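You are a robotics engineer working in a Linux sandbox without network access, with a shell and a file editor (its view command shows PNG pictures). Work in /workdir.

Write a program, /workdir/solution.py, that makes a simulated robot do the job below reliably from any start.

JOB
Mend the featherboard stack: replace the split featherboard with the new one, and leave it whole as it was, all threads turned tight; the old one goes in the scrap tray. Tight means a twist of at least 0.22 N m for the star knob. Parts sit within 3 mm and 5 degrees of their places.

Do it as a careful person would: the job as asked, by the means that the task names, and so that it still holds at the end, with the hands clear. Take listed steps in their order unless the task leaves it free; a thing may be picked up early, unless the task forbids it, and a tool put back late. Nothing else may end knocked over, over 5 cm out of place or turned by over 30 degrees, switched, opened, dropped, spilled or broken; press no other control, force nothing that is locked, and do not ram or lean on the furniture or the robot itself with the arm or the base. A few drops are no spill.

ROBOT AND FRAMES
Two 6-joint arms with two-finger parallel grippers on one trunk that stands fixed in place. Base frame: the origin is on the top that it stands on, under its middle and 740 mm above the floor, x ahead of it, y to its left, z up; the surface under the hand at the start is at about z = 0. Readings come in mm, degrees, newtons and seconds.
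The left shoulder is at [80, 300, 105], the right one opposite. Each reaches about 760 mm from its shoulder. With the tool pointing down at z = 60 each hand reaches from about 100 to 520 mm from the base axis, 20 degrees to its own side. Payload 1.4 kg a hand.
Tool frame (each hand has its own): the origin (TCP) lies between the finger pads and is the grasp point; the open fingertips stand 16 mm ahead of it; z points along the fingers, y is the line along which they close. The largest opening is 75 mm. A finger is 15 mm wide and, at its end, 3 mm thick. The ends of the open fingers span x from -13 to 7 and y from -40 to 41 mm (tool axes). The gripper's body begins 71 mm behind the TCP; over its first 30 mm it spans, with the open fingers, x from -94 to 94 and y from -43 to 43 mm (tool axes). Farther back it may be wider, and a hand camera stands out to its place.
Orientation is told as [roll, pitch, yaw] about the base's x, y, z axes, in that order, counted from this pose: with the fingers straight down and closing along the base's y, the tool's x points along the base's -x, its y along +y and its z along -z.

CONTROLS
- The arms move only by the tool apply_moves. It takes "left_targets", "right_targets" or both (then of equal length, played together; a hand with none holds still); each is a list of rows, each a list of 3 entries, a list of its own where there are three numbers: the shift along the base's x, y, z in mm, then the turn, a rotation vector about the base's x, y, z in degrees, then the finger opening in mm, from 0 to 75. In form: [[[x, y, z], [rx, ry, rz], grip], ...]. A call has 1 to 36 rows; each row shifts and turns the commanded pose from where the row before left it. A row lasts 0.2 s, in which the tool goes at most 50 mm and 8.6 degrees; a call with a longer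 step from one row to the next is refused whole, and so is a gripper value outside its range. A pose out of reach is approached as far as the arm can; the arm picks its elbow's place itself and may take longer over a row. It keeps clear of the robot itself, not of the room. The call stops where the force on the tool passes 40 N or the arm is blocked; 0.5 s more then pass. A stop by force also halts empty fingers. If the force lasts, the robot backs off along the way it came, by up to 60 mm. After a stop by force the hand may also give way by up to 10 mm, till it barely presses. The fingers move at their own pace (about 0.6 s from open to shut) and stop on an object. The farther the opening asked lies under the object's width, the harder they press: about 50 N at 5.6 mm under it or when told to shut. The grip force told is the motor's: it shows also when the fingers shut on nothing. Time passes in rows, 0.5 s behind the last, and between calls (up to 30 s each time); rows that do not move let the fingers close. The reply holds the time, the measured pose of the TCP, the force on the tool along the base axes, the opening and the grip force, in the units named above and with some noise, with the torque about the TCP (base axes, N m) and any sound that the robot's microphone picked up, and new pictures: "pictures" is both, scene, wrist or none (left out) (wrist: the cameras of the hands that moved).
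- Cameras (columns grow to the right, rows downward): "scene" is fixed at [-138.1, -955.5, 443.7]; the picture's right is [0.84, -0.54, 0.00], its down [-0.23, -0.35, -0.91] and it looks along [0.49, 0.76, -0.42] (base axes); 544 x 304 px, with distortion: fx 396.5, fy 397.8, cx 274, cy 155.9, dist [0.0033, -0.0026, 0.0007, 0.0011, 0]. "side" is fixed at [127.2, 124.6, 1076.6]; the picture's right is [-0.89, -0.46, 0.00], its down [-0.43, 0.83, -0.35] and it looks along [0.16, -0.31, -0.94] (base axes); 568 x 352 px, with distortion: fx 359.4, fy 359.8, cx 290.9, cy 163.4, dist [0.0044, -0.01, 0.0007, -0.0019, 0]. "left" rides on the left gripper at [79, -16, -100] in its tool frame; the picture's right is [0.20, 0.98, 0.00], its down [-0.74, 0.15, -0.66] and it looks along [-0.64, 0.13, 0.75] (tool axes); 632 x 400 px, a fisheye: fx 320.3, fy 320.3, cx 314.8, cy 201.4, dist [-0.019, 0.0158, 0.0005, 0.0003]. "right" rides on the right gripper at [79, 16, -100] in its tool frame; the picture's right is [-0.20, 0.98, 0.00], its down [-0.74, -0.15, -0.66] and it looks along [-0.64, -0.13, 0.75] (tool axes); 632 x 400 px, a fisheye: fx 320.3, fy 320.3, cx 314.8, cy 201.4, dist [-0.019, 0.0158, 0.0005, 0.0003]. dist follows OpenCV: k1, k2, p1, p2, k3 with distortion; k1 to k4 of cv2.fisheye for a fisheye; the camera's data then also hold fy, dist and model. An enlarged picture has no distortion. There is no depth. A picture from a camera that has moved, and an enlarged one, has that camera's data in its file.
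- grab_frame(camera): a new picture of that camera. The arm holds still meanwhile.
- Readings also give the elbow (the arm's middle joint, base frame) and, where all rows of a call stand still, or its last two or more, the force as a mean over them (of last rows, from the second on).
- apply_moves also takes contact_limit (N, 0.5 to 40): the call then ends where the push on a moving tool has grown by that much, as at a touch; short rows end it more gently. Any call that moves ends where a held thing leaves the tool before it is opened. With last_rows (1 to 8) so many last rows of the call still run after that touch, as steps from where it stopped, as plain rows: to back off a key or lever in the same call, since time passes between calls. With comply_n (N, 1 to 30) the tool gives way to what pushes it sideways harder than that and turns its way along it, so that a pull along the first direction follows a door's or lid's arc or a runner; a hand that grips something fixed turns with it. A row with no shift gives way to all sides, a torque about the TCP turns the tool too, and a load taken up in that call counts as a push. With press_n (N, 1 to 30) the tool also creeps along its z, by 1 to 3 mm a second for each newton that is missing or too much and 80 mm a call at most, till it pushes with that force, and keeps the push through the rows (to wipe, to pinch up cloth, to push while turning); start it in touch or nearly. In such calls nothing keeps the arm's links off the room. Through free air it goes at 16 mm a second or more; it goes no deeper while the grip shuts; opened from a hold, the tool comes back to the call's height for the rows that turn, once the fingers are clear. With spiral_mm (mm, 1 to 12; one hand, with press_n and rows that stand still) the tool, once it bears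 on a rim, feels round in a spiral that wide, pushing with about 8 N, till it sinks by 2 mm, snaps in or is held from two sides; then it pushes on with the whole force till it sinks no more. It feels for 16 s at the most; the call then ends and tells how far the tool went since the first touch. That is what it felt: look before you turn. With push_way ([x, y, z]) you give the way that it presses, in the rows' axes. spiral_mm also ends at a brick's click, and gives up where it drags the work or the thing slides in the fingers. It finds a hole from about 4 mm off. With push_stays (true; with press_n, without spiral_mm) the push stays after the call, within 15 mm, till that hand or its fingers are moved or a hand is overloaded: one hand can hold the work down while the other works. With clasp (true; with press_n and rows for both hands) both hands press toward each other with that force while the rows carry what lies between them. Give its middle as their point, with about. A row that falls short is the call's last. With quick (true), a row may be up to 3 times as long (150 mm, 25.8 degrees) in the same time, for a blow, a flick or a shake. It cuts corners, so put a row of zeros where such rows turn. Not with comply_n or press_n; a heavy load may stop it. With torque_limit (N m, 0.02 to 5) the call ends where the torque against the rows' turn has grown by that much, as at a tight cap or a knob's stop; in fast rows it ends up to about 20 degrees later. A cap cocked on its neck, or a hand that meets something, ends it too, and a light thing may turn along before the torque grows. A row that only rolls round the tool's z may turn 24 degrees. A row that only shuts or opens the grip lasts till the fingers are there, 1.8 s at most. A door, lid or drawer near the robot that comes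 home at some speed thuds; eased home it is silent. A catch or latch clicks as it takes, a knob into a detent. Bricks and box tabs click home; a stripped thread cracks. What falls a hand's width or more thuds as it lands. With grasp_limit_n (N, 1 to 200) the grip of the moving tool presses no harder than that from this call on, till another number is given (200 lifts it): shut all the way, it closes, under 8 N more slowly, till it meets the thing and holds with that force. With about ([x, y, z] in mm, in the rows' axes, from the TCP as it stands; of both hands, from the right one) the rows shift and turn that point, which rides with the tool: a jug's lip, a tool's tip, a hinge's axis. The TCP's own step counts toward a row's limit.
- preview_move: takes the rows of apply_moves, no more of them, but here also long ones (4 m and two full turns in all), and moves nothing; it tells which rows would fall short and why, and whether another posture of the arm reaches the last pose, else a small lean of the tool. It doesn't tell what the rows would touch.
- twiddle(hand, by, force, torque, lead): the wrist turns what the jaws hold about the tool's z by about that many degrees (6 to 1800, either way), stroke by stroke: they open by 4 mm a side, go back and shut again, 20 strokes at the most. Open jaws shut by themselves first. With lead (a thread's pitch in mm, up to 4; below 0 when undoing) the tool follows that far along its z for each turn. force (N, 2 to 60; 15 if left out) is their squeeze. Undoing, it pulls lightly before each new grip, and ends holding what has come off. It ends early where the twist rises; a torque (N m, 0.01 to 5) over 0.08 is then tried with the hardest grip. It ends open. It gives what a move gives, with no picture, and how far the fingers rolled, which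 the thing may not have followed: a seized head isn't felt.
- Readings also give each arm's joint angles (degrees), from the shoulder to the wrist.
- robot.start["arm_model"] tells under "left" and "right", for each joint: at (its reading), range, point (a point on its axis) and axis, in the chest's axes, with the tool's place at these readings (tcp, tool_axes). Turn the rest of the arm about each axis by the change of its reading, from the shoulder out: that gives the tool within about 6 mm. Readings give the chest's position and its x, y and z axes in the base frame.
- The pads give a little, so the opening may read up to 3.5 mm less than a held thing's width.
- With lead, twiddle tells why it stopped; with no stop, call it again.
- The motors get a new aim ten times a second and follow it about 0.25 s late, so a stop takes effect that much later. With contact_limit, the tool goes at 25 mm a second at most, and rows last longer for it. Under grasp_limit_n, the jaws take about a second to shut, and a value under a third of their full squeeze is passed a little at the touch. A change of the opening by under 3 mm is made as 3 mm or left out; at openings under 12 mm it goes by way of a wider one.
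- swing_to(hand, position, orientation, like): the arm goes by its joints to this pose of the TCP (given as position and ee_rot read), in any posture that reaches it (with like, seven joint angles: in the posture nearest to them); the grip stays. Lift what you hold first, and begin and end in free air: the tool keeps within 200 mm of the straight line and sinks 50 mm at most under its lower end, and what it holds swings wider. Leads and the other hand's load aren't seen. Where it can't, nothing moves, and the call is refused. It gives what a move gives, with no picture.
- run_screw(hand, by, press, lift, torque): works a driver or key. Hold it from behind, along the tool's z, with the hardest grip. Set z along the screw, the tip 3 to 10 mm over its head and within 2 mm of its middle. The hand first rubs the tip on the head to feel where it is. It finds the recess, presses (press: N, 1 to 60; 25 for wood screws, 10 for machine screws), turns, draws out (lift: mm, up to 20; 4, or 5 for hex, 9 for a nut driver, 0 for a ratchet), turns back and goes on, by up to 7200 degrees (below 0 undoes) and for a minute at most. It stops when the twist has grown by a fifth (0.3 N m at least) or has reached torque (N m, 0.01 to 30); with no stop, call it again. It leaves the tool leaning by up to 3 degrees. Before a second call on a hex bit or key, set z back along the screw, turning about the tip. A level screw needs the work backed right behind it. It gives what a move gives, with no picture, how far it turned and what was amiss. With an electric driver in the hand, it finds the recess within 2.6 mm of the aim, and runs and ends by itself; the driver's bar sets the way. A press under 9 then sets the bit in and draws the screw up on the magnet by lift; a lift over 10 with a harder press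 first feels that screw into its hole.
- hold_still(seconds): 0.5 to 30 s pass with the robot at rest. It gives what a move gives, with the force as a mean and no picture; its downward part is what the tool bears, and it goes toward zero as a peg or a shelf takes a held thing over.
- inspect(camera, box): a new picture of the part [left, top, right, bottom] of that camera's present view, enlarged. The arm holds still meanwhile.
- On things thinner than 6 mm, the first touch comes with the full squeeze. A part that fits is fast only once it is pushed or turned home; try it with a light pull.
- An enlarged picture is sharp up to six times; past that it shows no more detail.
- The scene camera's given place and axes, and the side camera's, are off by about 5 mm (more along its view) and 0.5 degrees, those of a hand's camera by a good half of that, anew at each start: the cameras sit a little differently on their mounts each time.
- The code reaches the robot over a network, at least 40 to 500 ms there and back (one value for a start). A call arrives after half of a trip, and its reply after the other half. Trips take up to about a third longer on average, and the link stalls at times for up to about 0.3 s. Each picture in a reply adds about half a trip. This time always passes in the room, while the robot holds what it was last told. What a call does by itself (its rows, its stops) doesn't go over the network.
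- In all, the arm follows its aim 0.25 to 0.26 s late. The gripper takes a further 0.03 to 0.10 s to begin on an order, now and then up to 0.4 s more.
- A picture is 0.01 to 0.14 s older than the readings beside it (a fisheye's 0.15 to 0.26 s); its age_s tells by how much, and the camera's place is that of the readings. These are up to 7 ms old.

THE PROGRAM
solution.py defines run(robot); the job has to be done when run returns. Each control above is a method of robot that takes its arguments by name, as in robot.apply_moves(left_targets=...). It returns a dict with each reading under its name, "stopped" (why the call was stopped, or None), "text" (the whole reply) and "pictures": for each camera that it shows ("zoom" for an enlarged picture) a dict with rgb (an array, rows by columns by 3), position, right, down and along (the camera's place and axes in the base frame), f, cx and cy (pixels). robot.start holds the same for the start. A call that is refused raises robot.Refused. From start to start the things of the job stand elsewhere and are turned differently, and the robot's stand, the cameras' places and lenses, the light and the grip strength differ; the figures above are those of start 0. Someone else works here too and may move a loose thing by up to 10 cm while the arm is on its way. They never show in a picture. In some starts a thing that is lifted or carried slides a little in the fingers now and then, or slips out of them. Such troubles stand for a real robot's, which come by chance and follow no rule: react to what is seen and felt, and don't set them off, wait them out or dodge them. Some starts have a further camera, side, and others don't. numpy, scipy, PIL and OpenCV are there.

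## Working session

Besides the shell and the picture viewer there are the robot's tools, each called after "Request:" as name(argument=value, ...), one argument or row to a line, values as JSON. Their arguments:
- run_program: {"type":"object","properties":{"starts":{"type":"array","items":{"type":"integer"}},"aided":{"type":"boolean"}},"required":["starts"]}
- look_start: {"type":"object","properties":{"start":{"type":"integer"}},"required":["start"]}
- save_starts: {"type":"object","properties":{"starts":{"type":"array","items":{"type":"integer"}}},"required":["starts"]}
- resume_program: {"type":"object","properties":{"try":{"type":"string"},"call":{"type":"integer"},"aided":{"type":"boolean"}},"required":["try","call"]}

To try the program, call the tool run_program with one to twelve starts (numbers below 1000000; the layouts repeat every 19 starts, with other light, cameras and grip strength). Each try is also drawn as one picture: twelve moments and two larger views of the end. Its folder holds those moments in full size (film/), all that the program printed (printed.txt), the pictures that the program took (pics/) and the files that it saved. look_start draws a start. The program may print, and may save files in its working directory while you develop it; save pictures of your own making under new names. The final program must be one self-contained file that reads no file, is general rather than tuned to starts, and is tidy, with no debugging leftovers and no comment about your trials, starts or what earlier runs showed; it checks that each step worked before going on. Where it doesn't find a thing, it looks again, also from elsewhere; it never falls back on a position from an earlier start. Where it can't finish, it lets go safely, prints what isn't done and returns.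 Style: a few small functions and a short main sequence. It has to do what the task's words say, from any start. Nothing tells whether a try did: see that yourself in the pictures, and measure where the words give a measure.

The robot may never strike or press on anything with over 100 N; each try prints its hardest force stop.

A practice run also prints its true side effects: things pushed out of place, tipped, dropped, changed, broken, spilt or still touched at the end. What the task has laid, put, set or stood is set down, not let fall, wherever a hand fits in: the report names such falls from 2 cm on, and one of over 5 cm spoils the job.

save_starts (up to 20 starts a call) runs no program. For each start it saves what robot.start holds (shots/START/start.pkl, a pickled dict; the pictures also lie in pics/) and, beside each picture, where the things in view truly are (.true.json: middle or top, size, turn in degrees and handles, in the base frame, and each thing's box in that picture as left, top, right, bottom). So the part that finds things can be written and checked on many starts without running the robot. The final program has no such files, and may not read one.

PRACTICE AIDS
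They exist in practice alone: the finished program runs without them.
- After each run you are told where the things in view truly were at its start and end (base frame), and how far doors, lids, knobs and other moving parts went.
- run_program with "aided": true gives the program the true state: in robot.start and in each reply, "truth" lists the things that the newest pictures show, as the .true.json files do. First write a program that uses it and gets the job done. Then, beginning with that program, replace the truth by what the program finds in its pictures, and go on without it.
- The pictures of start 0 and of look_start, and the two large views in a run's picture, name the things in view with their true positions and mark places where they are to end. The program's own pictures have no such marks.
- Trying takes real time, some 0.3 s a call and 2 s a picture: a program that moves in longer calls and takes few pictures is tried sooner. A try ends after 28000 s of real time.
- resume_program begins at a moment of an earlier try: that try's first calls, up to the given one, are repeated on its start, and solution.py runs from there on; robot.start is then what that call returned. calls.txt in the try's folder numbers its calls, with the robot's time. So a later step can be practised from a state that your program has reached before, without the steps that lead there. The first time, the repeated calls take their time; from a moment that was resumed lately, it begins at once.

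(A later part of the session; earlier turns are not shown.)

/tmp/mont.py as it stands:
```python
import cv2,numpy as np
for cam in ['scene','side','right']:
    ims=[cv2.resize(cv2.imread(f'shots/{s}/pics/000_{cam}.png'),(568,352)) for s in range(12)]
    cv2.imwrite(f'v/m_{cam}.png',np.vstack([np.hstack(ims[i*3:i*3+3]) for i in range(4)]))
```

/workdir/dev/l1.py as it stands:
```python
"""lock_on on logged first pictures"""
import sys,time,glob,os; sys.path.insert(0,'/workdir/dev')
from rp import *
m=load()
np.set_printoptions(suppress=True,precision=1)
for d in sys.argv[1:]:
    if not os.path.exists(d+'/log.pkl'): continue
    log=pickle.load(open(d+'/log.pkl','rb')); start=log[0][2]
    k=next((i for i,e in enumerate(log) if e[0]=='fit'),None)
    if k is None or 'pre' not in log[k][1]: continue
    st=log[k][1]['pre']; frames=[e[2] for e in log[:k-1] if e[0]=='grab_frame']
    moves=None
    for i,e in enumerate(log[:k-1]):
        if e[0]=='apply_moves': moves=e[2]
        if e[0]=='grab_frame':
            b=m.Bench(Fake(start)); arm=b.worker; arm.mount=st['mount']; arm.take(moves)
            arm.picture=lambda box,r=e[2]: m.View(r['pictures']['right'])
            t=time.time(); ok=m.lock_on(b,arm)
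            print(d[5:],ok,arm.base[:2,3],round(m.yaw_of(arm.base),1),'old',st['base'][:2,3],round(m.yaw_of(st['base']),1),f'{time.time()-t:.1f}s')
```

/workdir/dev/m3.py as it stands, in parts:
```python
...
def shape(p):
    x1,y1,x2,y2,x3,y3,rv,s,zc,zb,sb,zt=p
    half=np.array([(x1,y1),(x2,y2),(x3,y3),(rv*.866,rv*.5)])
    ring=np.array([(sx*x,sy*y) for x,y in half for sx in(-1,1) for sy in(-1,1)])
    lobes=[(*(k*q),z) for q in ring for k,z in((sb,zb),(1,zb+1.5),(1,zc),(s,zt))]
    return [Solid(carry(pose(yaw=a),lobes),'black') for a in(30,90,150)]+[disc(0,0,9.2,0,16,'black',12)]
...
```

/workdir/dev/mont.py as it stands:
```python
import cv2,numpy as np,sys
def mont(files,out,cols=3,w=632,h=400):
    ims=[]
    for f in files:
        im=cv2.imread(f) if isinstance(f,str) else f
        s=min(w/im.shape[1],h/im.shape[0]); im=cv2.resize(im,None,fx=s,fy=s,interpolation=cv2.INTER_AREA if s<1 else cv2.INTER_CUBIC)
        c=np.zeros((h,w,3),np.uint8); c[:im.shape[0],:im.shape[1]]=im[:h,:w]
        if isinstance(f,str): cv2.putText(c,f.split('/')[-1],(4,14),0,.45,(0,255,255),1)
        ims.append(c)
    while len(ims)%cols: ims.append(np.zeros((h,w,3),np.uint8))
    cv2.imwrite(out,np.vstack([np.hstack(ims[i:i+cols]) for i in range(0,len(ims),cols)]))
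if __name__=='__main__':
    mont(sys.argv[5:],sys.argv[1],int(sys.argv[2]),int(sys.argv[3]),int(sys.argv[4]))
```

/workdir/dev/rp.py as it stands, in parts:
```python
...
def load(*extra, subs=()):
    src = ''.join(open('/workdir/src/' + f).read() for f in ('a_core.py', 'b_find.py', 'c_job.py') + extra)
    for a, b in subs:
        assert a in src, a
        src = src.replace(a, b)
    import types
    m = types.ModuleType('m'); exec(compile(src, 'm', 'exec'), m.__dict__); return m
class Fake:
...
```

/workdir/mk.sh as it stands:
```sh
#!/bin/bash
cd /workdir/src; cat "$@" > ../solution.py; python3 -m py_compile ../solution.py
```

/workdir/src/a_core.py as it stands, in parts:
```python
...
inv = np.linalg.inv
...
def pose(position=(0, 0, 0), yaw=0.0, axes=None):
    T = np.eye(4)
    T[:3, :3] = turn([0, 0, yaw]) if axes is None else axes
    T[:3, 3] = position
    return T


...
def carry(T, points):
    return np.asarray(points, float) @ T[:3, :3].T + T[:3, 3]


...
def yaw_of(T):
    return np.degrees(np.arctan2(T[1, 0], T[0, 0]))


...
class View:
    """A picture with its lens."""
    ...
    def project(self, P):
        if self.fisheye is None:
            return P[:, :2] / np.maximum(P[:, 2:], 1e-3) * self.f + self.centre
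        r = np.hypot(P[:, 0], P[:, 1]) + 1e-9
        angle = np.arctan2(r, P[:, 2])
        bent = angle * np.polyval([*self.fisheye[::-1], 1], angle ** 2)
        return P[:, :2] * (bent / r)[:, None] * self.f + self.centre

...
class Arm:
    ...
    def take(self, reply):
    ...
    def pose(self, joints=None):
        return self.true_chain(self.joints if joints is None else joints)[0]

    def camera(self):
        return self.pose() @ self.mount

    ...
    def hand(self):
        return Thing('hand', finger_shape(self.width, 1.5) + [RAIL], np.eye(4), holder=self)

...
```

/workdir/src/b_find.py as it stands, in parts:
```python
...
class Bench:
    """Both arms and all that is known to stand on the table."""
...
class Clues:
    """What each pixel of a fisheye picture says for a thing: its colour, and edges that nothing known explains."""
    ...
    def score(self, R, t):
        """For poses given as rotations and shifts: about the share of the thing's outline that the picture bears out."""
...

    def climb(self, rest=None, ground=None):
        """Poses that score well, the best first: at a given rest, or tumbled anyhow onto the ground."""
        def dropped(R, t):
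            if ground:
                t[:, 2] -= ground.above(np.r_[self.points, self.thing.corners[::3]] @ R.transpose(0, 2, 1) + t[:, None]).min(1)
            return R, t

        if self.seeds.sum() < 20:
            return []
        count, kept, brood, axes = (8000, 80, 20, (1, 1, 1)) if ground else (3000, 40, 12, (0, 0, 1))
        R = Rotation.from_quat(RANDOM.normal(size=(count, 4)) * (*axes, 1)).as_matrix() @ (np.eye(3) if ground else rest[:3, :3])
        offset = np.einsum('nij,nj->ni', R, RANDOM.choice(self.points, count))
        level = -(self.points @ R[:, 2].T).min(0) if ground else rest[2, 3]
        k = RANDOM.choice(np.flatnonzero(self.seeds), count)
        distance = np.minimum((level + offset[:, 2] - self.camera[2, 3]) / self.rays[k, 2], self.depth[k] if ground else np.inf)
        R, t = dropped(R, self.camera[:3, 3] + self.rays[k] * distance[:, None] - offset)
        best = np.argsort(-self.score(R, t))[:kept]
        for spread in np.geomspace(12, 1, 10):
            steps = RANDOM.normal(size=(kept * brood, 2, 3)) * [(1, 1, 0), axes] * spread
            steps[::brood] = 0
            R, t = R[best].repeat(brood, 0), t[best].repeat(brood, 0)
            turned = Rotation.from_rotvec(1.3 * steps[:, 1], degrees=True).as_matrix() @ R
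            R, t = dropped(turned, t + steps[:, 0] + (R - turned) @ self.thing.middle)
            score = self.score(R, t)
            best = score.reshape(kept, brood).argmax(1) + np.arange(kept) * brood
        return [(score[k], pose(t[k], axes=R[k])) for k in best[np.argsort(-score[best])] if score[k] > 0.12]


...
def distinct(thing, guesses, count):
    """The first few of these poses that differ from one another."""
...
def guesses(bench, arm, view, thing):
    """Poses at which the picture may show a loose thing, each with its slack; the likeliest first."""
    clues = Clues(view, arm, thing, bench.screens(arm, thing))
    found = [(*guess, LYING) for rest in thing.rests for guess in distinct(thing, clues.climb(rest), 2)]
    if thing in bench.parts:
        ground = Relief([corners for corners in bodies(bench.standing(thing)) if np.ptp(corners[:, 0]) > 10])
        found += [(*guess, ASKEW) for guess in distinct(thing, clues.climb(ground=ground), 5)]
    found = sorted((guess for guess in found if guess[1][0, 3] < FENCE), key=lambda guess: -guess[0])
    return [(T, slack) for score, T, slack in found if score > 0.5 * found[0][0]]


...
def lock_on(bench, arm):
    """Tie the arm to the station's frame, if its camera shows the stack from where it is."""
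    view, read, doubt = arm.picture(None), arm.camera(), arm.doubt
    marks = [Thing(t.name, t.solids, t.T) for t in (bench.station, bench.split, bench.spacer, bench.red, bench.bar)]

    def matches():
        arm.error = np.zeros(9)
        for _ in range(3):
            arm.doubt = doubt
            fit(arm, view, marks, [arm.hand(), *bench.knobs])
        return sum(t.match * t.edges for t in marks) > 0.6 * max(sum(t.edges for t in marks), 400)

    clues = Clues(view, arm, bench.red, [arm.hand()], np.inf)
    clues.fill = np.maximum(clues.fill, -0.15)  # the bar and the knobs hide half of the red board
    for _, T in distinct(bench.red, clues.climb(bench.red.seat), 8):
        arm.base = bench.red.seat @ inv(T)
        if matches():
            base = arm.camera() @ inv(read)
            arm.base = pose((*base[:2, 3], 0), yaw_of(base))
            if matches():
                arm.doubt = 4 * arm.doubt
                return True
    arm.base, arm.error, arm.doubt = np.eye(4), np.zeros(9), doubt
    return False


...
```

```bash
cd /workdir; cat > /tmp/a.py <<'E'
import sys,time,glob,os; sys.path.insert(0,'/workdir/dev')
from rp import *
from mont import mont
m=load(); ims=[]
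np.set_printoptions(suppress=True,precision=1)
for d in ('runs/021_start25','runs/021_start26','runs/019_start6'):
    log=pickle.load(open(d+'/log.pkl','rb')); start=log[0][2]
    k=next((i for i,e in enumerate(log) if e[0]=='fit'),None); st=log[k][1]['pre']
    for i,e in enumerate(log[:k-1]):
        if e[0]=='apply_moves': moves=e[2]
        if e[0]=='grab_frame':
            b=m.Bench(Fake(start)); arm=b.worker; arm.mount=st['mount']; arm.take(moves)
            view=m.View(e[2]['pictures']['right'])
            cl=m.Clues(view,arm,b.red,[arm.hand()],np.inf); cl.fill=np.maximum(cl.fill,-.15)
            g=m.distinct(b.red,cl.climb(b.red.seat),8)
            print(d,[(round(s,2),np.r_[T[:2,3],m.yaw_of(T)]) for s,T in g], m.inv(st['base'])[:2,3])
            im=np.uint8(view.image[...,::-1]).copy()
            f=cv2.cvtColor(cv2.resize(np.uint8(np.clip(127+127*cl.fill,0,255)).reshape(cl.shape),im.shape[1::-1]),cv2.COLOR_GRAY2BGR)
            for s,T in g[:3]:
                px=view.project(m.carry(m.inv(arm.camera())@T,b.red.corners)); cv2.polylines(f,[cv2.convexHull(np.int32(px))],True,(0,255,0),1)
            ims+=[im,f]
mont(ims,'v/a.png',2,632,400)
E
python3 /tmp/a.py | sed 's/array//g;s/np.float64//g'
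```

```text
runs/021_start25 [((0.25), ([ 343.9, -211. ,   -5.7])), ((0.2), ([ 332.1, -207.8, -114.3])), ((0.17), ([ 345.2, -208.5, -141. ])), ((0.16), ([ 347.7, -214.7,  147.2])), ((0.15), ([ 349.2, -210.7,  122.1])), ((0.15), ([ 353.1, -205.8, -170.8])), ((0.14), ([ 320.9, -217.5,   66.6])), ((0.14), ([ 322.6, -224.8,   34.6]))] [ 344.9 -213.1]
runs/021_start26 [((0.41), ([ 348.1, -264.9,    1.4])), ((0.36), ([ 322.4, -253.2,  -22.3])), ((0.35), ([ 352.3, -236.6, -155.4])), ((0.33), ([ 345.4, -214.5, -139.4])), ((0.3), ([ 366.6, -248.8, -134.6])), ((0.3), ([ 348.6, -265.8,  138.7])), ((0.3), ([ 354.5, -211.3, -160.1])), ((0.28), ([ 347.9, -242.5,  156.5]))] [ 351.  -249.3]
runs/019_start6 [((0.38), ([ 336.7, -212.8,   -5. ])), ((0.35), ([ 349.4, -205.6, -158. ])), ((0.33), ([ 311. , -222.8,   23.6])), ((0.3), ([ 343.6, -175.5, -157.4])), ((0.3), ([ 351.6, -226.5, -159.7])), ((0.27), ([ 319.3, -236.9,  -25.8])), ((0.27), ([ 348.7, -218.3, -137. ])), ((0.26), ([ 311.6, -248.9,   21.4]))] [ 342.9 -212.9]
```

View /workdir/v/a.png

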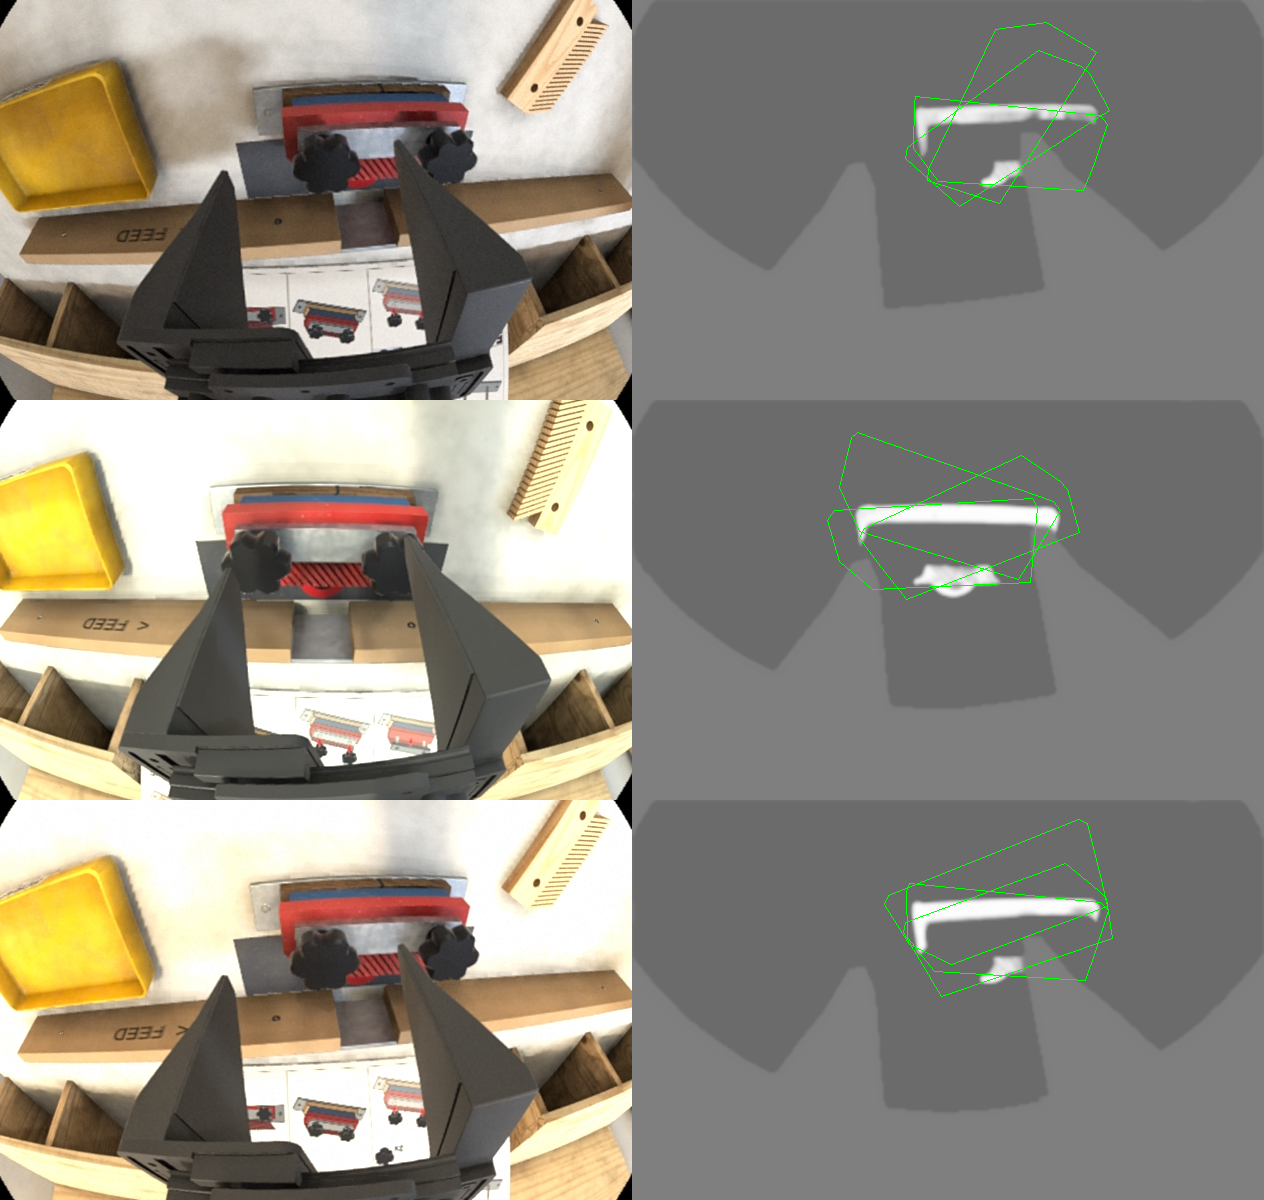

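```bash
cd /workdir; python3 - <<'E'
s=open('src/b_find.py').read()
s=s.replace("""    for _, T in distinct(bench.red, clues.climb(bench.red.seat), 8):
        arm.base = bench.red.seat @ inv(T)
""","""    for (_, T), yaw in product(distinct(bench.red, clues.climb(bench.red.seat), 5), (0, 5, -5)):
        arm.base = bench.red.seat @ inv(T @ pose(yaw=yaw))
""")
open('src/b_find.py','w').write(s)
E
python3 dev/l1.py runs/021*; ./mk.sh a_core.py b_find.py c_job.py z_dbg.py; python3 -m pyflakes solution.py 2>/dev/null | head
```

```text
021_start19 True [-353.1  234.3] -0.0 old [-353.1  234.3] -0.0 1.2s
021_start20 True [-341.   256.5] -0.7 old [-341.   256.5] -0.7 4.5s
021_start21 True [-353.1  189.5] 1.0 old [-353.1  189.5] 1.0 5.1s
021_start22 False [0. 0.] 0.0 old [-354.9  244.1] 0.8 8.0s
021_start23 True [-349.2  247.8] 1.1 old [-349.2  247.8] 1.1 4.7s
021_start24 True [-342.3  258.1] -1.3 old [-342.3  258.1] -1.3 4.8s
021_start25 False [0. 0.] 0.0 old [-343.7  215.1] -0.3 8.1s
021_start26 True [-361.   234.6] 2.4 old [-361.   234.6] 2.4 3.2s
```

```bash
cd /workdir; cat > /tmp/a.py <<'E'
import sys,time,glob,os; sys.path.insert(0,'/workdir/dev')
from rp import *
m=load(subs=[("        return sum(t.match * t.edges for t in marks) >","        print('   ',inv(arm.base)[:2,3],round(yaw_of(arm.base),1),[(round(t.match,2),int(t.edges)) for t in marks],arm.error)\n        return sum(t.match * t.edges for t in marks) >")])
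np.set_printoptions(suppress=True,precision=1,linewidth=200)
for d in ('runs/021_start25','runs/021_start22','runs/021_start21'):
    log=pickle.load(open(d+'/log.pkl','rb')); start=log[0][2]
    k=next((i for i,e in enumerate(log) if e[0]=='fit'),None); st=log[k][1]['pre']
    for i,e in enumerate(log[:k-1]):
        if e[0]=='apply_moves': moves=e[2]
        if e[0]=='grab_frame':
            b=m.Bench(Fake(start)); arm=b.worker; arm.mount=st['mount']; arm.take(moves)
            arm.picture=lambda box,r=e[2]: m.View(r['pictures']['right'])
            print(d,m.inv(st['base'])[:2,3],m.yaw_of(st['base']),st['error']); m.lock_on(b,arm)
E
python3 /tmp/a.py | sed 's/array//g;s/np.float64//g' | cut -c1-190 | head -50
```

```text
runs/021_start25 [ 344.9 -213.1] -0.3270450122546478 [ -0.8  -0.7  -0.5  -2.6  -3.9  -0.8 -18.  -18.7   0.5]
    [ 343.9 -211. ] 5.7 [((0.82), 451), ((1.0), 59), ((0.96), 49), ((0.99), 78), ((0.72), 58)] [ -3.7  -0.7  -0.5  -2.8  -3.7   2.3 -27.2  -3.5   0.6]
    [ 344.9 -213.1] -0.3 [((0.82), 451), ((1.0), 59), ((0.96), 49), ((0.99), 78), ((0.72), 58)] [ -0.8  -0.6  -0.5  -2.6  -3.9  -0.8 -18.2 -18.7   0.7]
runs/021_start22 [ 351.6 -248.8] 0.7677659111920274 [ 0.1 -0.2 -0.2  1.2  0.3  0.1  6.   2.5  0.4]
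    [ 359.9 -241.2] 176.7 [((0.09), 354), ((0.0), 54), ((0.0), 0), ((0.34), 140), ((0.89), 62)] [ 2.3 -0.9 -0.8 -0.1  2.1 -1.1 -0.5 -3.1  1.4]
    [ 359.9 -241.2] 171.7 [((0.04), 442), ((0.72), 54), ((0.0), 1), ((0.33), 133), ((0.04), 54)] [ 4.7 -0.2 -0.1  1.8  0.9 -4.1 -2.5 17.2  0.4]
    [ 359.9 -241.2] -178.3 [((0.05), 418), ((0.8), 55), ((0.0), 1), ((0.32), 134), ((0.0), 55)] [-0.6  1.4  1.2  0.1 -0.7  0.  -5.8  2.9 -2.2]
    [ 356.1 -208.7] 166.7 [((0.04), 442), ((0.72), 54), ((0.0), 1), ((0.33), 133), ((0.04), 54)] [ 8.5 -0.2 -0.1  1.8  0.9 -5.2 -5.7  4.9  0.4]
    [ 356.1 -208.7] 161.7 [((0.08), 424), ((0.04), 57), ((0.0), 0), ((0.04), 120), ((0.14), 44)] [-2.3  0.2  0.2  2.9  0.7  1.1 16.  -1.4 -0.1]
    [ 356.1 -208.7] 171.7 [((0.04), 443), ((0.73), 55), ((0.0), 1), ((0.34), 134), ((0.0), 52)] [ 6.  -0.2 -0.2  1.8 -0.1 -3.2 -3.9 -3.2  0.5]
    [ 347.1 -288. ] 10.1 [((0.85), 499), ((1.0), 59), ((0.96), 47), ((0.99), 83), ((0.97), 62)] [-6.3 -0.2 -0.2  1.2  0.3  3.1 -0.9 -6.2  0.4]
    [ 351.6 -248.8] 0.8 [((0.85), 499), ((1.0), 59), ((0.96), 47), ((0.99), 83), ((0.97), 62)] [ 0.1 -0.2 -0.2  1.2  0.3  0.1  5.9  2.5  0.5]
runs/021_start21 [ 349.8 -195.5] 0.9892975422916185 [ 0.3 -0.3 -0.2  0.7  1.5  0.3  1.4  6.7  0.4]
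    [ 346.5 -204. ] 2.7 [((0.83), 445), ((0.88), 57), ((0.96), 48), ((0.99), 77), ((0.8), 55)] [-0.9 -0.3 -0.2  0.7  1.5  0.9 -4.3  3.9  0.5]
    [ 349.8 -195.5] 1.0 [((0.83), 445), ((0.88), 57), ((0.96), 48), ((0.99), 77), ((0.8), 55)] [ 0.3 -0.3 -0.2  0.7  1.5  0.3  1.4  6.7  0.5]
```

```bash
cd /workdir; python3 - <<'E'
s=open('src/b_find.py').read()
old=s[s.index("    clues = Clues(view, arm, bench.red"):s.index("        if matches():\n            base =")]
new='''    def score(R, t):
        return sum(c.score(R, t + R @ (c.thing.seat - bench.red.seat)[:3, 3]) for c in clues)

    clues = [Clues(view, arm, part, [arm.hand()], np.inf) for part in (bench.red, bench.spacer, *bench.knobs)]
    for c in clues:
        c.fill = np.clip(c.fill, -0.15, 0.3 if c.thing in bench.knobs else 1)  # the parts hide one another
    for _, T in distinct(bench.red, clues[0].climb(score, bench.red.seat), 8):
        arm.base = bench.red.seat @ inv(T)
'''
s=s.replace(old,new)
s=s.replace("def climb(self, rest=None, ground=None):","def climb(self, score, rest=None, ground=None):")
s=s.replace("""        best = np.argsort(-self.score(R, t))[:kept]""","""        best = np.argsort(-score(R, t))[:kept]""")
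s=s.replace("""            score = self.score(R, t)
            best = score.reshape(kept, brood).argmax(1) + np.arange(kept) * brood
        return [(score[k], pose(t[k], axes=R[k])) for k in best[np.argsort(-score[best])] if score[k] > 0.12]""","""            scores = score(R, t)
            best = scores.reshape(kept, brood).argmax(1) + np.arange(kept) * brood
        return [(scores[k], pose(t[k], axes=R[k])) for k in best[np.argsort(-scores[best])] if scores[k] > 0.12]""")
s=s.replace("clues.climb(rest)","clues.climb(clues.score, rest)").replace("clues.climb(ground=ground)","clues.climb(clues.score, ground=ground)")
open('src/b_find.py','w').write(s)
s=open('dev/l1.py').read()
s=s.replace("m=load()","m=load(subs=[('        arm.base = bench.red.seat @ inv(T)\\n','        arm.base = bench.red.seat @ inv(T); print(round(_,2),np.r_[T[:2,3],yaw_of(T)],end=\" \")\\n')])")
open('dev/l1.py','w').write(s)
E
python3 dev/l1.py runs/017* runs/018*{3,6} runs/021* runs/021*
```

```text
0.69 [ 345.5 -249.8   -1.8] 017_start1 True [-342.6  256. ] -0.6 old [-342.6  256. ] -0.6 2.3s
0.57 [ 353.8 -203.2   -6.6] 017_start15 True [-371.2  174. ] 3.8 old [-371.2  174. ] 3.8 2.1s
0.56 [ 346.  -250.3    4.2] 018_start3 True [-357.5  240.1] 1.6 old [-357.5  240.1] 1.6 2.2s
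0.67 [ 341.2 -213.1    5.1] 018_start6 True [-340.6  216.5] -0.6 old [-340.6  216.5] -0.6 2.0s
0.65 [ 364.5 -240.9  175.2] 0.58 [ 357.2 -243.7  -11.4] 021_start19 True [-353.1  234.3] -0.0 old [-353.1  234.3] -0.0 2.7s
0.6 [ 342.4 -253.6   -1.2] 021_start20 True [-341.   256.5] -0.7 old [-341.   256.5] -0.7 2.2s
0.63 [ 346.7 -200.     1.3] 021_start21 True [-353.1  189.5] 1.0 old [-353.1  189.5] 1.0 2.1s
0.67 [ 349.8 -252.9   -0.4] 021_start22 True [-354.9  244.1] 0.8 old [-354.9  244.1] 0.8 2.0s
0.66 [ 343.  -255.1   -4.2] 021_start23 True [-349.2  247.8] 1.1 old [-349.2  247.8] 1.1 2.2s
0.67 [ 347.8 -248.5   -1.9] 021_start24 True [-342.3  258.1] -1.3 old [-342.3  258.1] -1.3 2.2s
0.56 [ 341.9 -218.6    6.6] 021_start25 True [-343.7  215.1] -0.3 old [-343.7  215.1] -0.3 1.9s
0.66 [ 344.8 -248.7   -7.3] 021_start26 True [-361.   234.6] 2.4 old [-361.   234.6] 2.4 1.9s
0.65 [ 375.5 -257.   120.6] 0.58 [ 368.5 -246.   144.5] 0.53 [ 355.1 -242.8  -21.9] 021_start19 True [-353.1  234.3] -0.0 old [-353.1  234.3] -0.0 3.3s
0.79 [ 344.6 -253.3    2.1] 021_start20 True [-341.   256.5] -0.7 old [-341.   256.5] -0.7 2.3s
0.61 [ 351.9 -202.8 -174.9] 0.58 [ 350.5 -199.8   -0.8] 021_start21 True [-353.1  189.5] 1.0 old [-353.1  189.5] 1.0 2.7s
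0.7 [ 348.9 -249.4    6.7] 021_start22 True [-354.9  244.1] 0.8 old [-354.9  244.1] 0.8 2.0s
0.68 [ 344.7 -257.8   -0.6] 021_start23 True [-349.2  247.8] 1.1 old [-349.2  247.8] 1.1 2.0s
0.58 [ 345.4 -250.6    0.5] 021_start24 True [-342.3  258.1] -1.3 old [-342.3  258.1] -1.3 2.2s
0.5 [ 341.9 -210.9    3.4] 0.41 [ 341.9 -215.4 -170.1] 0.27 [ 364.8 -217.8  147.3] 0.26 [ 362.5 -204.4   59.7] 0.26 [ 376.6 -227.3  126.4] 0.24 [ 366.6 -221.9  -40.3] 021_start25 False [0. 0.] 0.0 old [-343.7  215.1] -0.3 4.4s
0.63 [ 350.1 -250.2   -1.1] 021_start26 True [-361.   234.6] 2.4 old [-361.   234.6] 2.4 2.0s
```

```bash
cd /workdir; ./mk.sh a_core.py b_find.py c_job.py z_dbg.py
```

```text
(no output)
```

Request:
run_program(
  starts=[24,25,15,1],
  aided=true,
)

```text
start 24: the program ran to its end; ended at 1190 s after 608 calls; force stops 0; side effects: none; picture: runs/024_start24/film.png
truly, at the start (base frame, mm): new featherboard middle [254.0, -32.0, 7.0], turned -57.0 degrees; spacer block middle [350.0, -250.0, 29.0], turned -90.0 degrees; red featherboard middle [359.0, -250.0, 45.0], turned -90.0 degrees; clamp bar middle [350.0, -250.0, 56.0], turned -90.0 degrees; star knob middle [350.0, -210.0, 73.0], turned -90.0 degrees; star knob middle [350.0, -290.0, 73.0], turned -90.0 degrees; split featherboard middle [359.0, -250.0, 13.0], turned -90.0 degrees; scrap tray top [345.0, -540.0, 4.0], turned -90.0 degrees; scrap tray middle [345.0, -540.0, 16.0], turned -90.0 degrees; leaflet middle [685.0, -232.0, 133.0], turned -86.0 degrees
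truly, at the end (base frame, mm): new featherboard middle [359.0, -250.0, 13.0], turned -90.0 degrees; spacer block middle [350.0, -251.0, 29.0], turned -90.0 degrees; red featherboard middle [359.0, -250.0, 45.0], turned -90.0 degrees; clamp bar middle [350.0, -250.0, 56.0], turned -90.0 degrees; star knob middle [350.0, -210.0, 73.0], turned 70.0 degrees; star knob middle [350.0, -290.0, 73.0], turned 50.0 degrees; split featherboard middle [343.0, -541.0, 11.0], turned -90.0 degrees; scrap tray top [345.0, -540.0, 4.0], turned -90.0 degrees; scrap tray middle [345.0, -540.0, 16.0], turned -90.0 degrees; leaflet middle [685.0, -232.0, 133.0], turned -86.0 degrees
Trying again: the split featherboard slipped out.
Trying again: the spacer is not where it should be.
Trying again: the clamp bar slipped out.
The stack is mended and the split featherboard is in the scrap tray.

start 25: the program ran to its end; ended at 1202 s after 582 calls; force stops 0; side effects: none; picture: runs/024_start25/film.png
truly, at the start (base frame, mm): new featherboard middle [291.0, -17.0, 7.0], turned -26.0 degrees; spacer block middle [350.0, -200.0, 29.0], turned -90.0 degrees; red featherboard middle [359.0, -200.0, 45.0], turned -90.0 degrees; clamp bar middle [350.0, -200.0, 56.0], turned -90.0 degrees; star knob middle [350.0, -160.0, 73.0], turned -90.0 degrees; star knob middle [350.0, -240.0, 73.0], turned -90.0 degrees; split featherboard middle [359.0, -200.0, 13.0], turned -90.0 degrees; scrap tray top [345.0, -490.0, 4.0], turned -90.0 degrees; scrap tray middle [345.0, -490.0, 16.0], turned -90.0 degrees; leaflet middle [664.0, -188.0, 133.0], turned -94.0 degrees
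truly, at the end (base frame, mm): new featherboard middle [359.0, -200.0, 13.0], turned -90.0 degrees; spacer block middle [350.0, -199.0, 29.0], turned -90.0 degrees; red featherboard middle [360.0, -199.0, 45.0], turned -90.0 degrees; clamp bar middle [351.0, -201.0, 56.0], turned -90.0 degrees; star knob middle [350.0, -160.0, 73.0], turned -168.0 degrees; star knob middle [350.0, -240.0, 73.0], turned -118.0 degrees; split featherboard middle [343.0, -490.0, 11.0], turned -90.0 degrees; scrap tray top [345.0, -490.0, 4.0], turned -90.0 degrees; scrap tray middle [345.0, -490.0, 16.0], turned -90.0 degrees; leaflet middle [664.0, -188.0, 133.0], turned -94.0 degrees
The stack is mended and the split featherboard is in the scrap tray.

start 15: the program ran to its end; ended at 1179 s after 589 calls; force stops 0; side effects: none; picture: runs/024_start15/film.png
truly, at the start (base frame, mm): new featherboard middle [372.0, 81.0, 7.0], turned 85.0 degrees; spacer block middle [350.0, -200.0, 29.0], turned -90.0 degrees; red featherboard middle [359.0, -200.0, 45.0], turned -90.0 degrees; clamp bar middle [350.0, -200.0, 56.0], turned -90.0 degrees; star knob middle [350.0, -160.0, 73.0], turned -90.0 degrees; star knob middle [350.0, -240.0, 73.0], turned -90.0 degrees; split featherboard middle [359.0, -200.0, 13.0], turned -90.0 degrees; scrap tray top [345.0, -490.0, 4.0], turned -90.0 degrees; scrap tray middle [345.0, -490.0, 16.0], turned -90.0 degrees; leaflet middle [688.0, -183.0, 133.0], turned -87.0 degrees
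truly, at the end (base frame, mm): new featherboard middle [359.0, -199.0, 13.0], turned -90.0 degrees; spacer block middle [350.0, -201.0, 29.0], turned -90.0 degrees; red featherboard middle [359.0, -199.0, 45.0], turned -90.0 degrees; clamp bar middle [351.0, -200.0, 56.0], turned -90.0 degrees; star knob middle [350.0, -160.0, 73.0], turned 77.0 degrees; star knob middle [350.0, -240.0, 73.0], turned -119.0 degrees; split featherboard middle [343.0, -493.0, 11.0], turned 90.0 degrees; scrap tray top [345.0, -490.0, 4.0], turned -90.0 degrees; scrap tray middle [345.0, -490.0, 16.0], turned -90.0 degrees; leaflet middle [688.0, -183.0, 133.0], turned -87.0 degrees
The stack is mended and the split featherboard is in the scrap tray.

start 1: the program ran to its end; ended at 1011 s after 556 calls; force stops 0; side effects: none; picture: runs/024_start1/film.png
truly, at the start (base frame, mm): new featherboard middle [259.0, -264.0, 7.0], turned 99.0 degrees; spacer block middle [350.0, -250.0, 29.0], turned -90.0 degrees; red featherboard middle [359.0, -250.0, 45.0], turned -90.0 degrees; clamp bar middle [350.0, -250.0, 56.0], turned -90.0 degrees; star knob middle [350.0, -210.0, 73.0], turned -90.0 degrees; star knob middle [350.0, -290.0, 73.0], turned -90.0 degrees; split featherboard middle [359.0, -250.0, 13.0], turned -90.0 degrees; scrap tray top [345.0, -540.0, 4.0], turned -90.0 degrees; scrap tray middle [345.0, -540.0, 16.0], turned -90.0 degrees; leaflet middle [703.0, -261.0, 133.0], turned -89.0 degrees
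truly, at the end (base frame, mm): new featherboard middle [359.0, -249.0, 13.0], turned -90.0 degrees; spacer block middle [350.0, -249.0, 29.0], turned -90.0 degrees; red featherboard middle [359.0, -250.0, 45.0], turned -90.0 degrees; clamp bar middle [350.0, -251.0, 56.0], turned -90.0 degrees; star knob middle [350.0, -210.0, 73.0], turned 71.0 degrees; star knob middle [350.0, -290.0, 73.0], turned -127.0 degrees; split featherboard middle [345.0, -541.0, 11.0], turned -89.0 degrees; scrap tray top [345.0, -540.0, 4.0], turned -90.0 degrees; scrap tray middle [345.0, -540.0, 16.0], turned -90.0 degrees; leaflet middle [703.0, -261.0, 133.0], turned -89.0 degrees
The stack is mended and the split featherboard is in the scrap tray.
```

```bash
cd /workdir; ls runs | tail -5; wc -l solution.py; rm -rf src_old4; cp -r src src_old4; grep -v "^  look" runs/024_start24/dbg.txt | cut -c1-170 | head -120
```

```text
023_start19
024_start1
024_start15
024_start24
024_start25
1689 solution.py
> survey c0 t0
> find scrap tray  c11 t18.9
  identify scrap tray 2 False 0.00/0 None  
  identify scrap tray 1 True 0.84/88 (-3.0 -288.7 0.0 0.0 0.0 0.4)  
< find (-3.0 -288.7 0.0 0.0 0.0 0.4) c15
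> find new featherboard  c15 t27.5
  identify new featherboard 12 True 0.85/156 (-105.1 214.2 2.0 1.5 0.4 32.9)  ASKEW
  identify new featherboard 14 True 0.87/227 (-104.4 213.7 3.6 1.0 0.7 32.8)  ASKEW
< find (-104.4 213.7 3.6 1.0 0.7 32.8) c19
CHECKPOINT survey 19
> take_apart c19 t40.0
> unscrew star knob (-0.0 -40.0 59.4 0.0 0.0 -0.5) c19 t40.0
> park star knob (-3.8 -40.7 83.9 -0.1 0.9 -5.4) c87 t199.3
> set_down star knob (-160.1 60.0 25.5 0.3 0.4 -0.4) c88 t203.4
< set_down (-160.0 59.0 0.0 0.0 0.0 0.0) c94
CHECKPOINT star knob 94
> unscrew star knob (0.0 40.0 59.6 0.0 0.0 -0.2) c94 t210.2
> park star knob (-1.5 39.6 84.3 -0.3 0.8 -1.8) c162 t363.2
> set_down star knob (20.0 129.8 27.3 0.3 0.2 0.0) c163 t366.4
< set_down (20.3 130.9 0.0 0.0 0.0 -0.2) c169
CHECKPOINT star knob 169
> pick clamp bar (0.1 -0.2 52.0 0.0 0.0 0.0) c169 t373.3
> park clamp bar (-0.5 0.2 81.0 0.1 0.5 0.2) c182 t393.8
> set_down clamp bar (-120.1 109.4 23.8 0.0 0.3 30.0) c183 t397.6
< set_down (-119.6 110.7 0.0 0.0 -0.0 29.9) c189
CHECKPOINT clamp bar 189
> pick red featherboard (-0.1 0.0 38.0 0.0 0.0 0.1) c189 t404.7
> park red featherboard (-1.2 0.6 82.1 0.0 0.3 0.1) c203 t423.7
> set_down red featherboard (-141.4 -130.6 25.0 -0.5 0.4 -0.0) c204 t427.4
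< set_down (-140.4 -129.2 0.0 0.0 0.0 -0.3) c210
CHECKPOINT red featherboard 210
> pick spacer (-0.1 -0.0 20.0 0.0 0.0 -0.0) c210 t434.2
> park spacer (-0.7 -0.4 81.5 0.0 0.4 -0.1) c224 t452.6
> set_down spacer (-109.0 -20.0 24.5 -0.5 0.2 89.7) c225 t457.3
< set_down (-109.7 -20.4 0.0 0.0 0.0 90.3) c231
CHECKPOINT spacer 231
> pick split featherboard (-0.3 -0.1 6.0 0.0 0.0 0.1) c231 t464.2
  call 241 apply_moves STOPPED: stopped in row 5 (right hand): the held thing left the tool; the commanded pose is now the measured one
! pick: the split featherboard slipped out
> recover split featherboard (-3.7 1.0 37.3 0.1 0.9 0.1) c241 t479.8
> locate split featherboard  c244 t484.5
> on_studs split featherboard  c246 t490.5
  identify split featherboard 5 True 0.83/166 (-1.3 -0.8 8.0 0.4 -0.4 -0.1)  
< locate (0.0 0.0 6.0 0.0 0.0 0.0) c246
> pick split featherboard (0.0 0.0 6.0 0.0 0.0 0.0) c246 t490.5
> scrap split featherboard (-2.1 -0.1 80.7 0.0 0.7 0.3) c257 t509.9
> set_down split featherboard (-16.0 -290.0 40.2 0.2 0.2 0.3) c260 t516.8
< set_down (-16.8 -290.2 3.0 0.0 0.0 0.3) c266
CHECKPOINT apart 266
> pick new featherboard (-103.6 213.4 2.3 0.5 0.1 32.4) c266 t524.1
> stack new featherboard (-103.9 213.2 39.7 0.6 0.8 32.8) c278 t544.3
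> slip_over new featherboard (-103.9 213.2 39.7 0.6 0.8 32.8) c278 t544.3
< slip_over (0.1 0.0 67.4 0.1 0.2 0.1) c284
> on_studs new featherboard (-0.5 -0.7 6.0 0.0 0.0 -0.1) c289 t563.2
  identify new featherboard 1 True 0.92/161 (-0.4 -0.7 6.0 0.2 -0.2 -0.1) (0.0 -0.0 0.0 0.2 -0.2 0.0) 
CHECKPOINT new featherboard 289
> pick spacer (-110.3 -19.6 0.0 0.0 0.0 90.0) c289 t563.2
! pick: the spacer is not where it should be
> recover spacer (-110.3 -19.6 0.0 0.0 0.0 90.0) c291 t568.1
> locate spacer  c294 t573.1
> find spacer  c294 t573.1
  identify spacer 8 False 0.00/0 None  
  identify spacer 9 True 0.98/206 (-175.6 -30.2 0.0 0.0 0.0 -90.1)  
< find (-175.6 -30.2 0.0 -0.0 0.0 89.9) c298
< locate (-175.6 -30.2 0.0 -0.0 0.0 89.9) c298
> regrasp spacer (-175.6 -30.2 0.0 -0.0 0.0 89.9) c298 t581.2
> pick spacer (-175.6 -30.2 0.0 -0.0 0.0 89.9) c298 t581.2
> park spacer (-176.3 -30.0 39.3 0.1 0.1 90.0) c308 t600.8
> set_down spacer (-89.4 178.2 24.0 -0.3 -0.1 29.9) c309 t605.2
< set_down (-90.7 179.5 0.0 0.0 0.0 29.8) c315
< regrasp (-90.7 179.5 0.0 0.0 0.0 29.8) c315
> pick spacer (-90.7 179.5 0.0 0.0 0.0 29.8) c315 t612.3
> stack spacer (-91.5 176.6 38.8 -0.1 0.6 29.8) c328 t628.7
> slip_over spacer (-91.5 176.6 38.8 -0.1 0.6 29.8) c328 t628.7
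< slip_over (0.8 0.7 70.4 0.1 -0.3 0.0) c337
> on_studs spacer (0.1 -0.2 20.0 0.0 0.0 -0.1) c342 t650.5
  identify spacer 1 True 0.97/130 (0.1 -0.2 19.7 -0.5 0.0 -0.1) (-0.0 -0.1 -0.3 -0.5 0.0 0.1) 
CHECKPOINT spacer 342
> pick red featherboard (-140.5 -130.6 0.0 0.0 0.0 -0.3) c342 t650.5
> stack red featherboard (-140.5 -129.5 39.5 0.4 -0.0 -0.2) c352 t664.2
> slip_over red featherboard (-140.5 -129.5 39.5 0.4 -0.0 -0.2) c352 t664.2
< slip_over (0.3 0.1 68.2 -0.0 -0.0 0.2) c358
> on_studs red featherboard (-0.1 -0.0 38.0 0.0 0.0 0.2) c363 t681.5
  identify red featherboard 1 True 0.92/153 (-0.1 -0.0 38.0 -0.1 -0.2 0.2) (0.0 0.0 -0.0 -0.1 -0.2 0.0) 
CHECKPOINT red featherboard 363
> pick clamp bar (-119.5 110.7 0.0 0.0 0.0 29.9) c363 t681.5
  call 377 apply_moves STOPPED: stopped in row 7 (right hand): the held thing left the tool; the commanded pose is now the measured one
! pick: the clamp bar slipped out
> recover clamp bar (-118.7 110.5 41.6 -0.0 0.2 29.8) c377 t700.9
> locate clamp bar  c380 t705.3
> find clamp bar  c380 t705.3
  identify clamp bar 11 True 0.91/170 (-119.7 110.4 0.0 0.0 0.0 31.8)  
  identify clamp bar 12 True 0.91/162 (-119.6 110.4 0.0 0.0 0.0 31.9)  
< find (-119.6 110.4 0.0 0.0 0.0 31.9) c384
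< locate (-119.6 110.4 0.0 0.0 0.0 31.9) c384
> pick clamp bar (-119.6 110.4 0.0 0.0 0.0 31.9) c384 t712.0
> stack clamp bar (-120.7 108.9 39.8 0.0 0.2 31.9) c394 t726.5
> slip_over clamp bar (-120.7 108.9 39.8 0.0 0.2 31.9) c394 t726.5
< slip_over (0.6 0.3 68.3 -0.1 -0.2 0.1) c403
> on_studs clamp bar (-0.4 0.2 52.0 0.0 0.0 0.2) c408 t747.0
  identify clamp bar 1 True 0.99/127 (-0.3 0.4 52.5 0.2 0.3 0.2) (0.0 0.1 0.5 0.2 0.3 -0.0) 
CHECKPOINT clamp bar 408
> pick star knob (-161.1 57.8 0.0 0.0 0.0 0.5) c408 t747.0
> screw_on star knob (-160.1 58.3 42.2 0.1 -0.2 -0.0) c422 t768.9
> slip_over star knob (-160.1 58.3 42.2 0.1 -0.2 -0.0) c422 t768.9
< slip_over (-0.2 -39.0 67.5 0.1 0.2 1.8) c428
  tighten True 0.55 z 60.3 c499
> on_studs star knob (-0.0 -39.9 60.0 0.0 0.0 25.8) c502 t961.4
  identify star knob 3 True 0.81/85 (-0.1 -39.9 60.0 0.0 0.0 26.6) (-0.0 0.0 0.0 0.0 0.0 0.8) 
CHECKPOINT knob 502
> pick star knob (20.0 130.7 0.0 0.0 0.0 -0.1) c502 t961.4
> screw_on star knob (18.8 131.9 37.4 -0.4 0.5 -1.0) c513 t976.6
> slip_over star knob (18.8 131.9 37.4 -0.4 0.5 -1.0) c513 t976.6
< slip_over (0.0 40.3 66.8 0.1 -0.1 16.8) c519
  tighten True 0.59 z 60.0 c589
> on_studs star knob (0.0 40.0 60.0 0.0 0.0 39.2) c592 t1164.4
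  identify star knob 3 True 0.81/84 (0.0 40.0 60.1 0.0 0.0 -20.0) (0.0 -0.0 0.1 0.0 0.0 -59.2) 
CHECKPOINT knob 592
> retighten star knob (-0.1 -39.8 60.0 0.0 0.0 26.6) c592 t1164.4
  tighten True 0.59 z 60.0 c601
```

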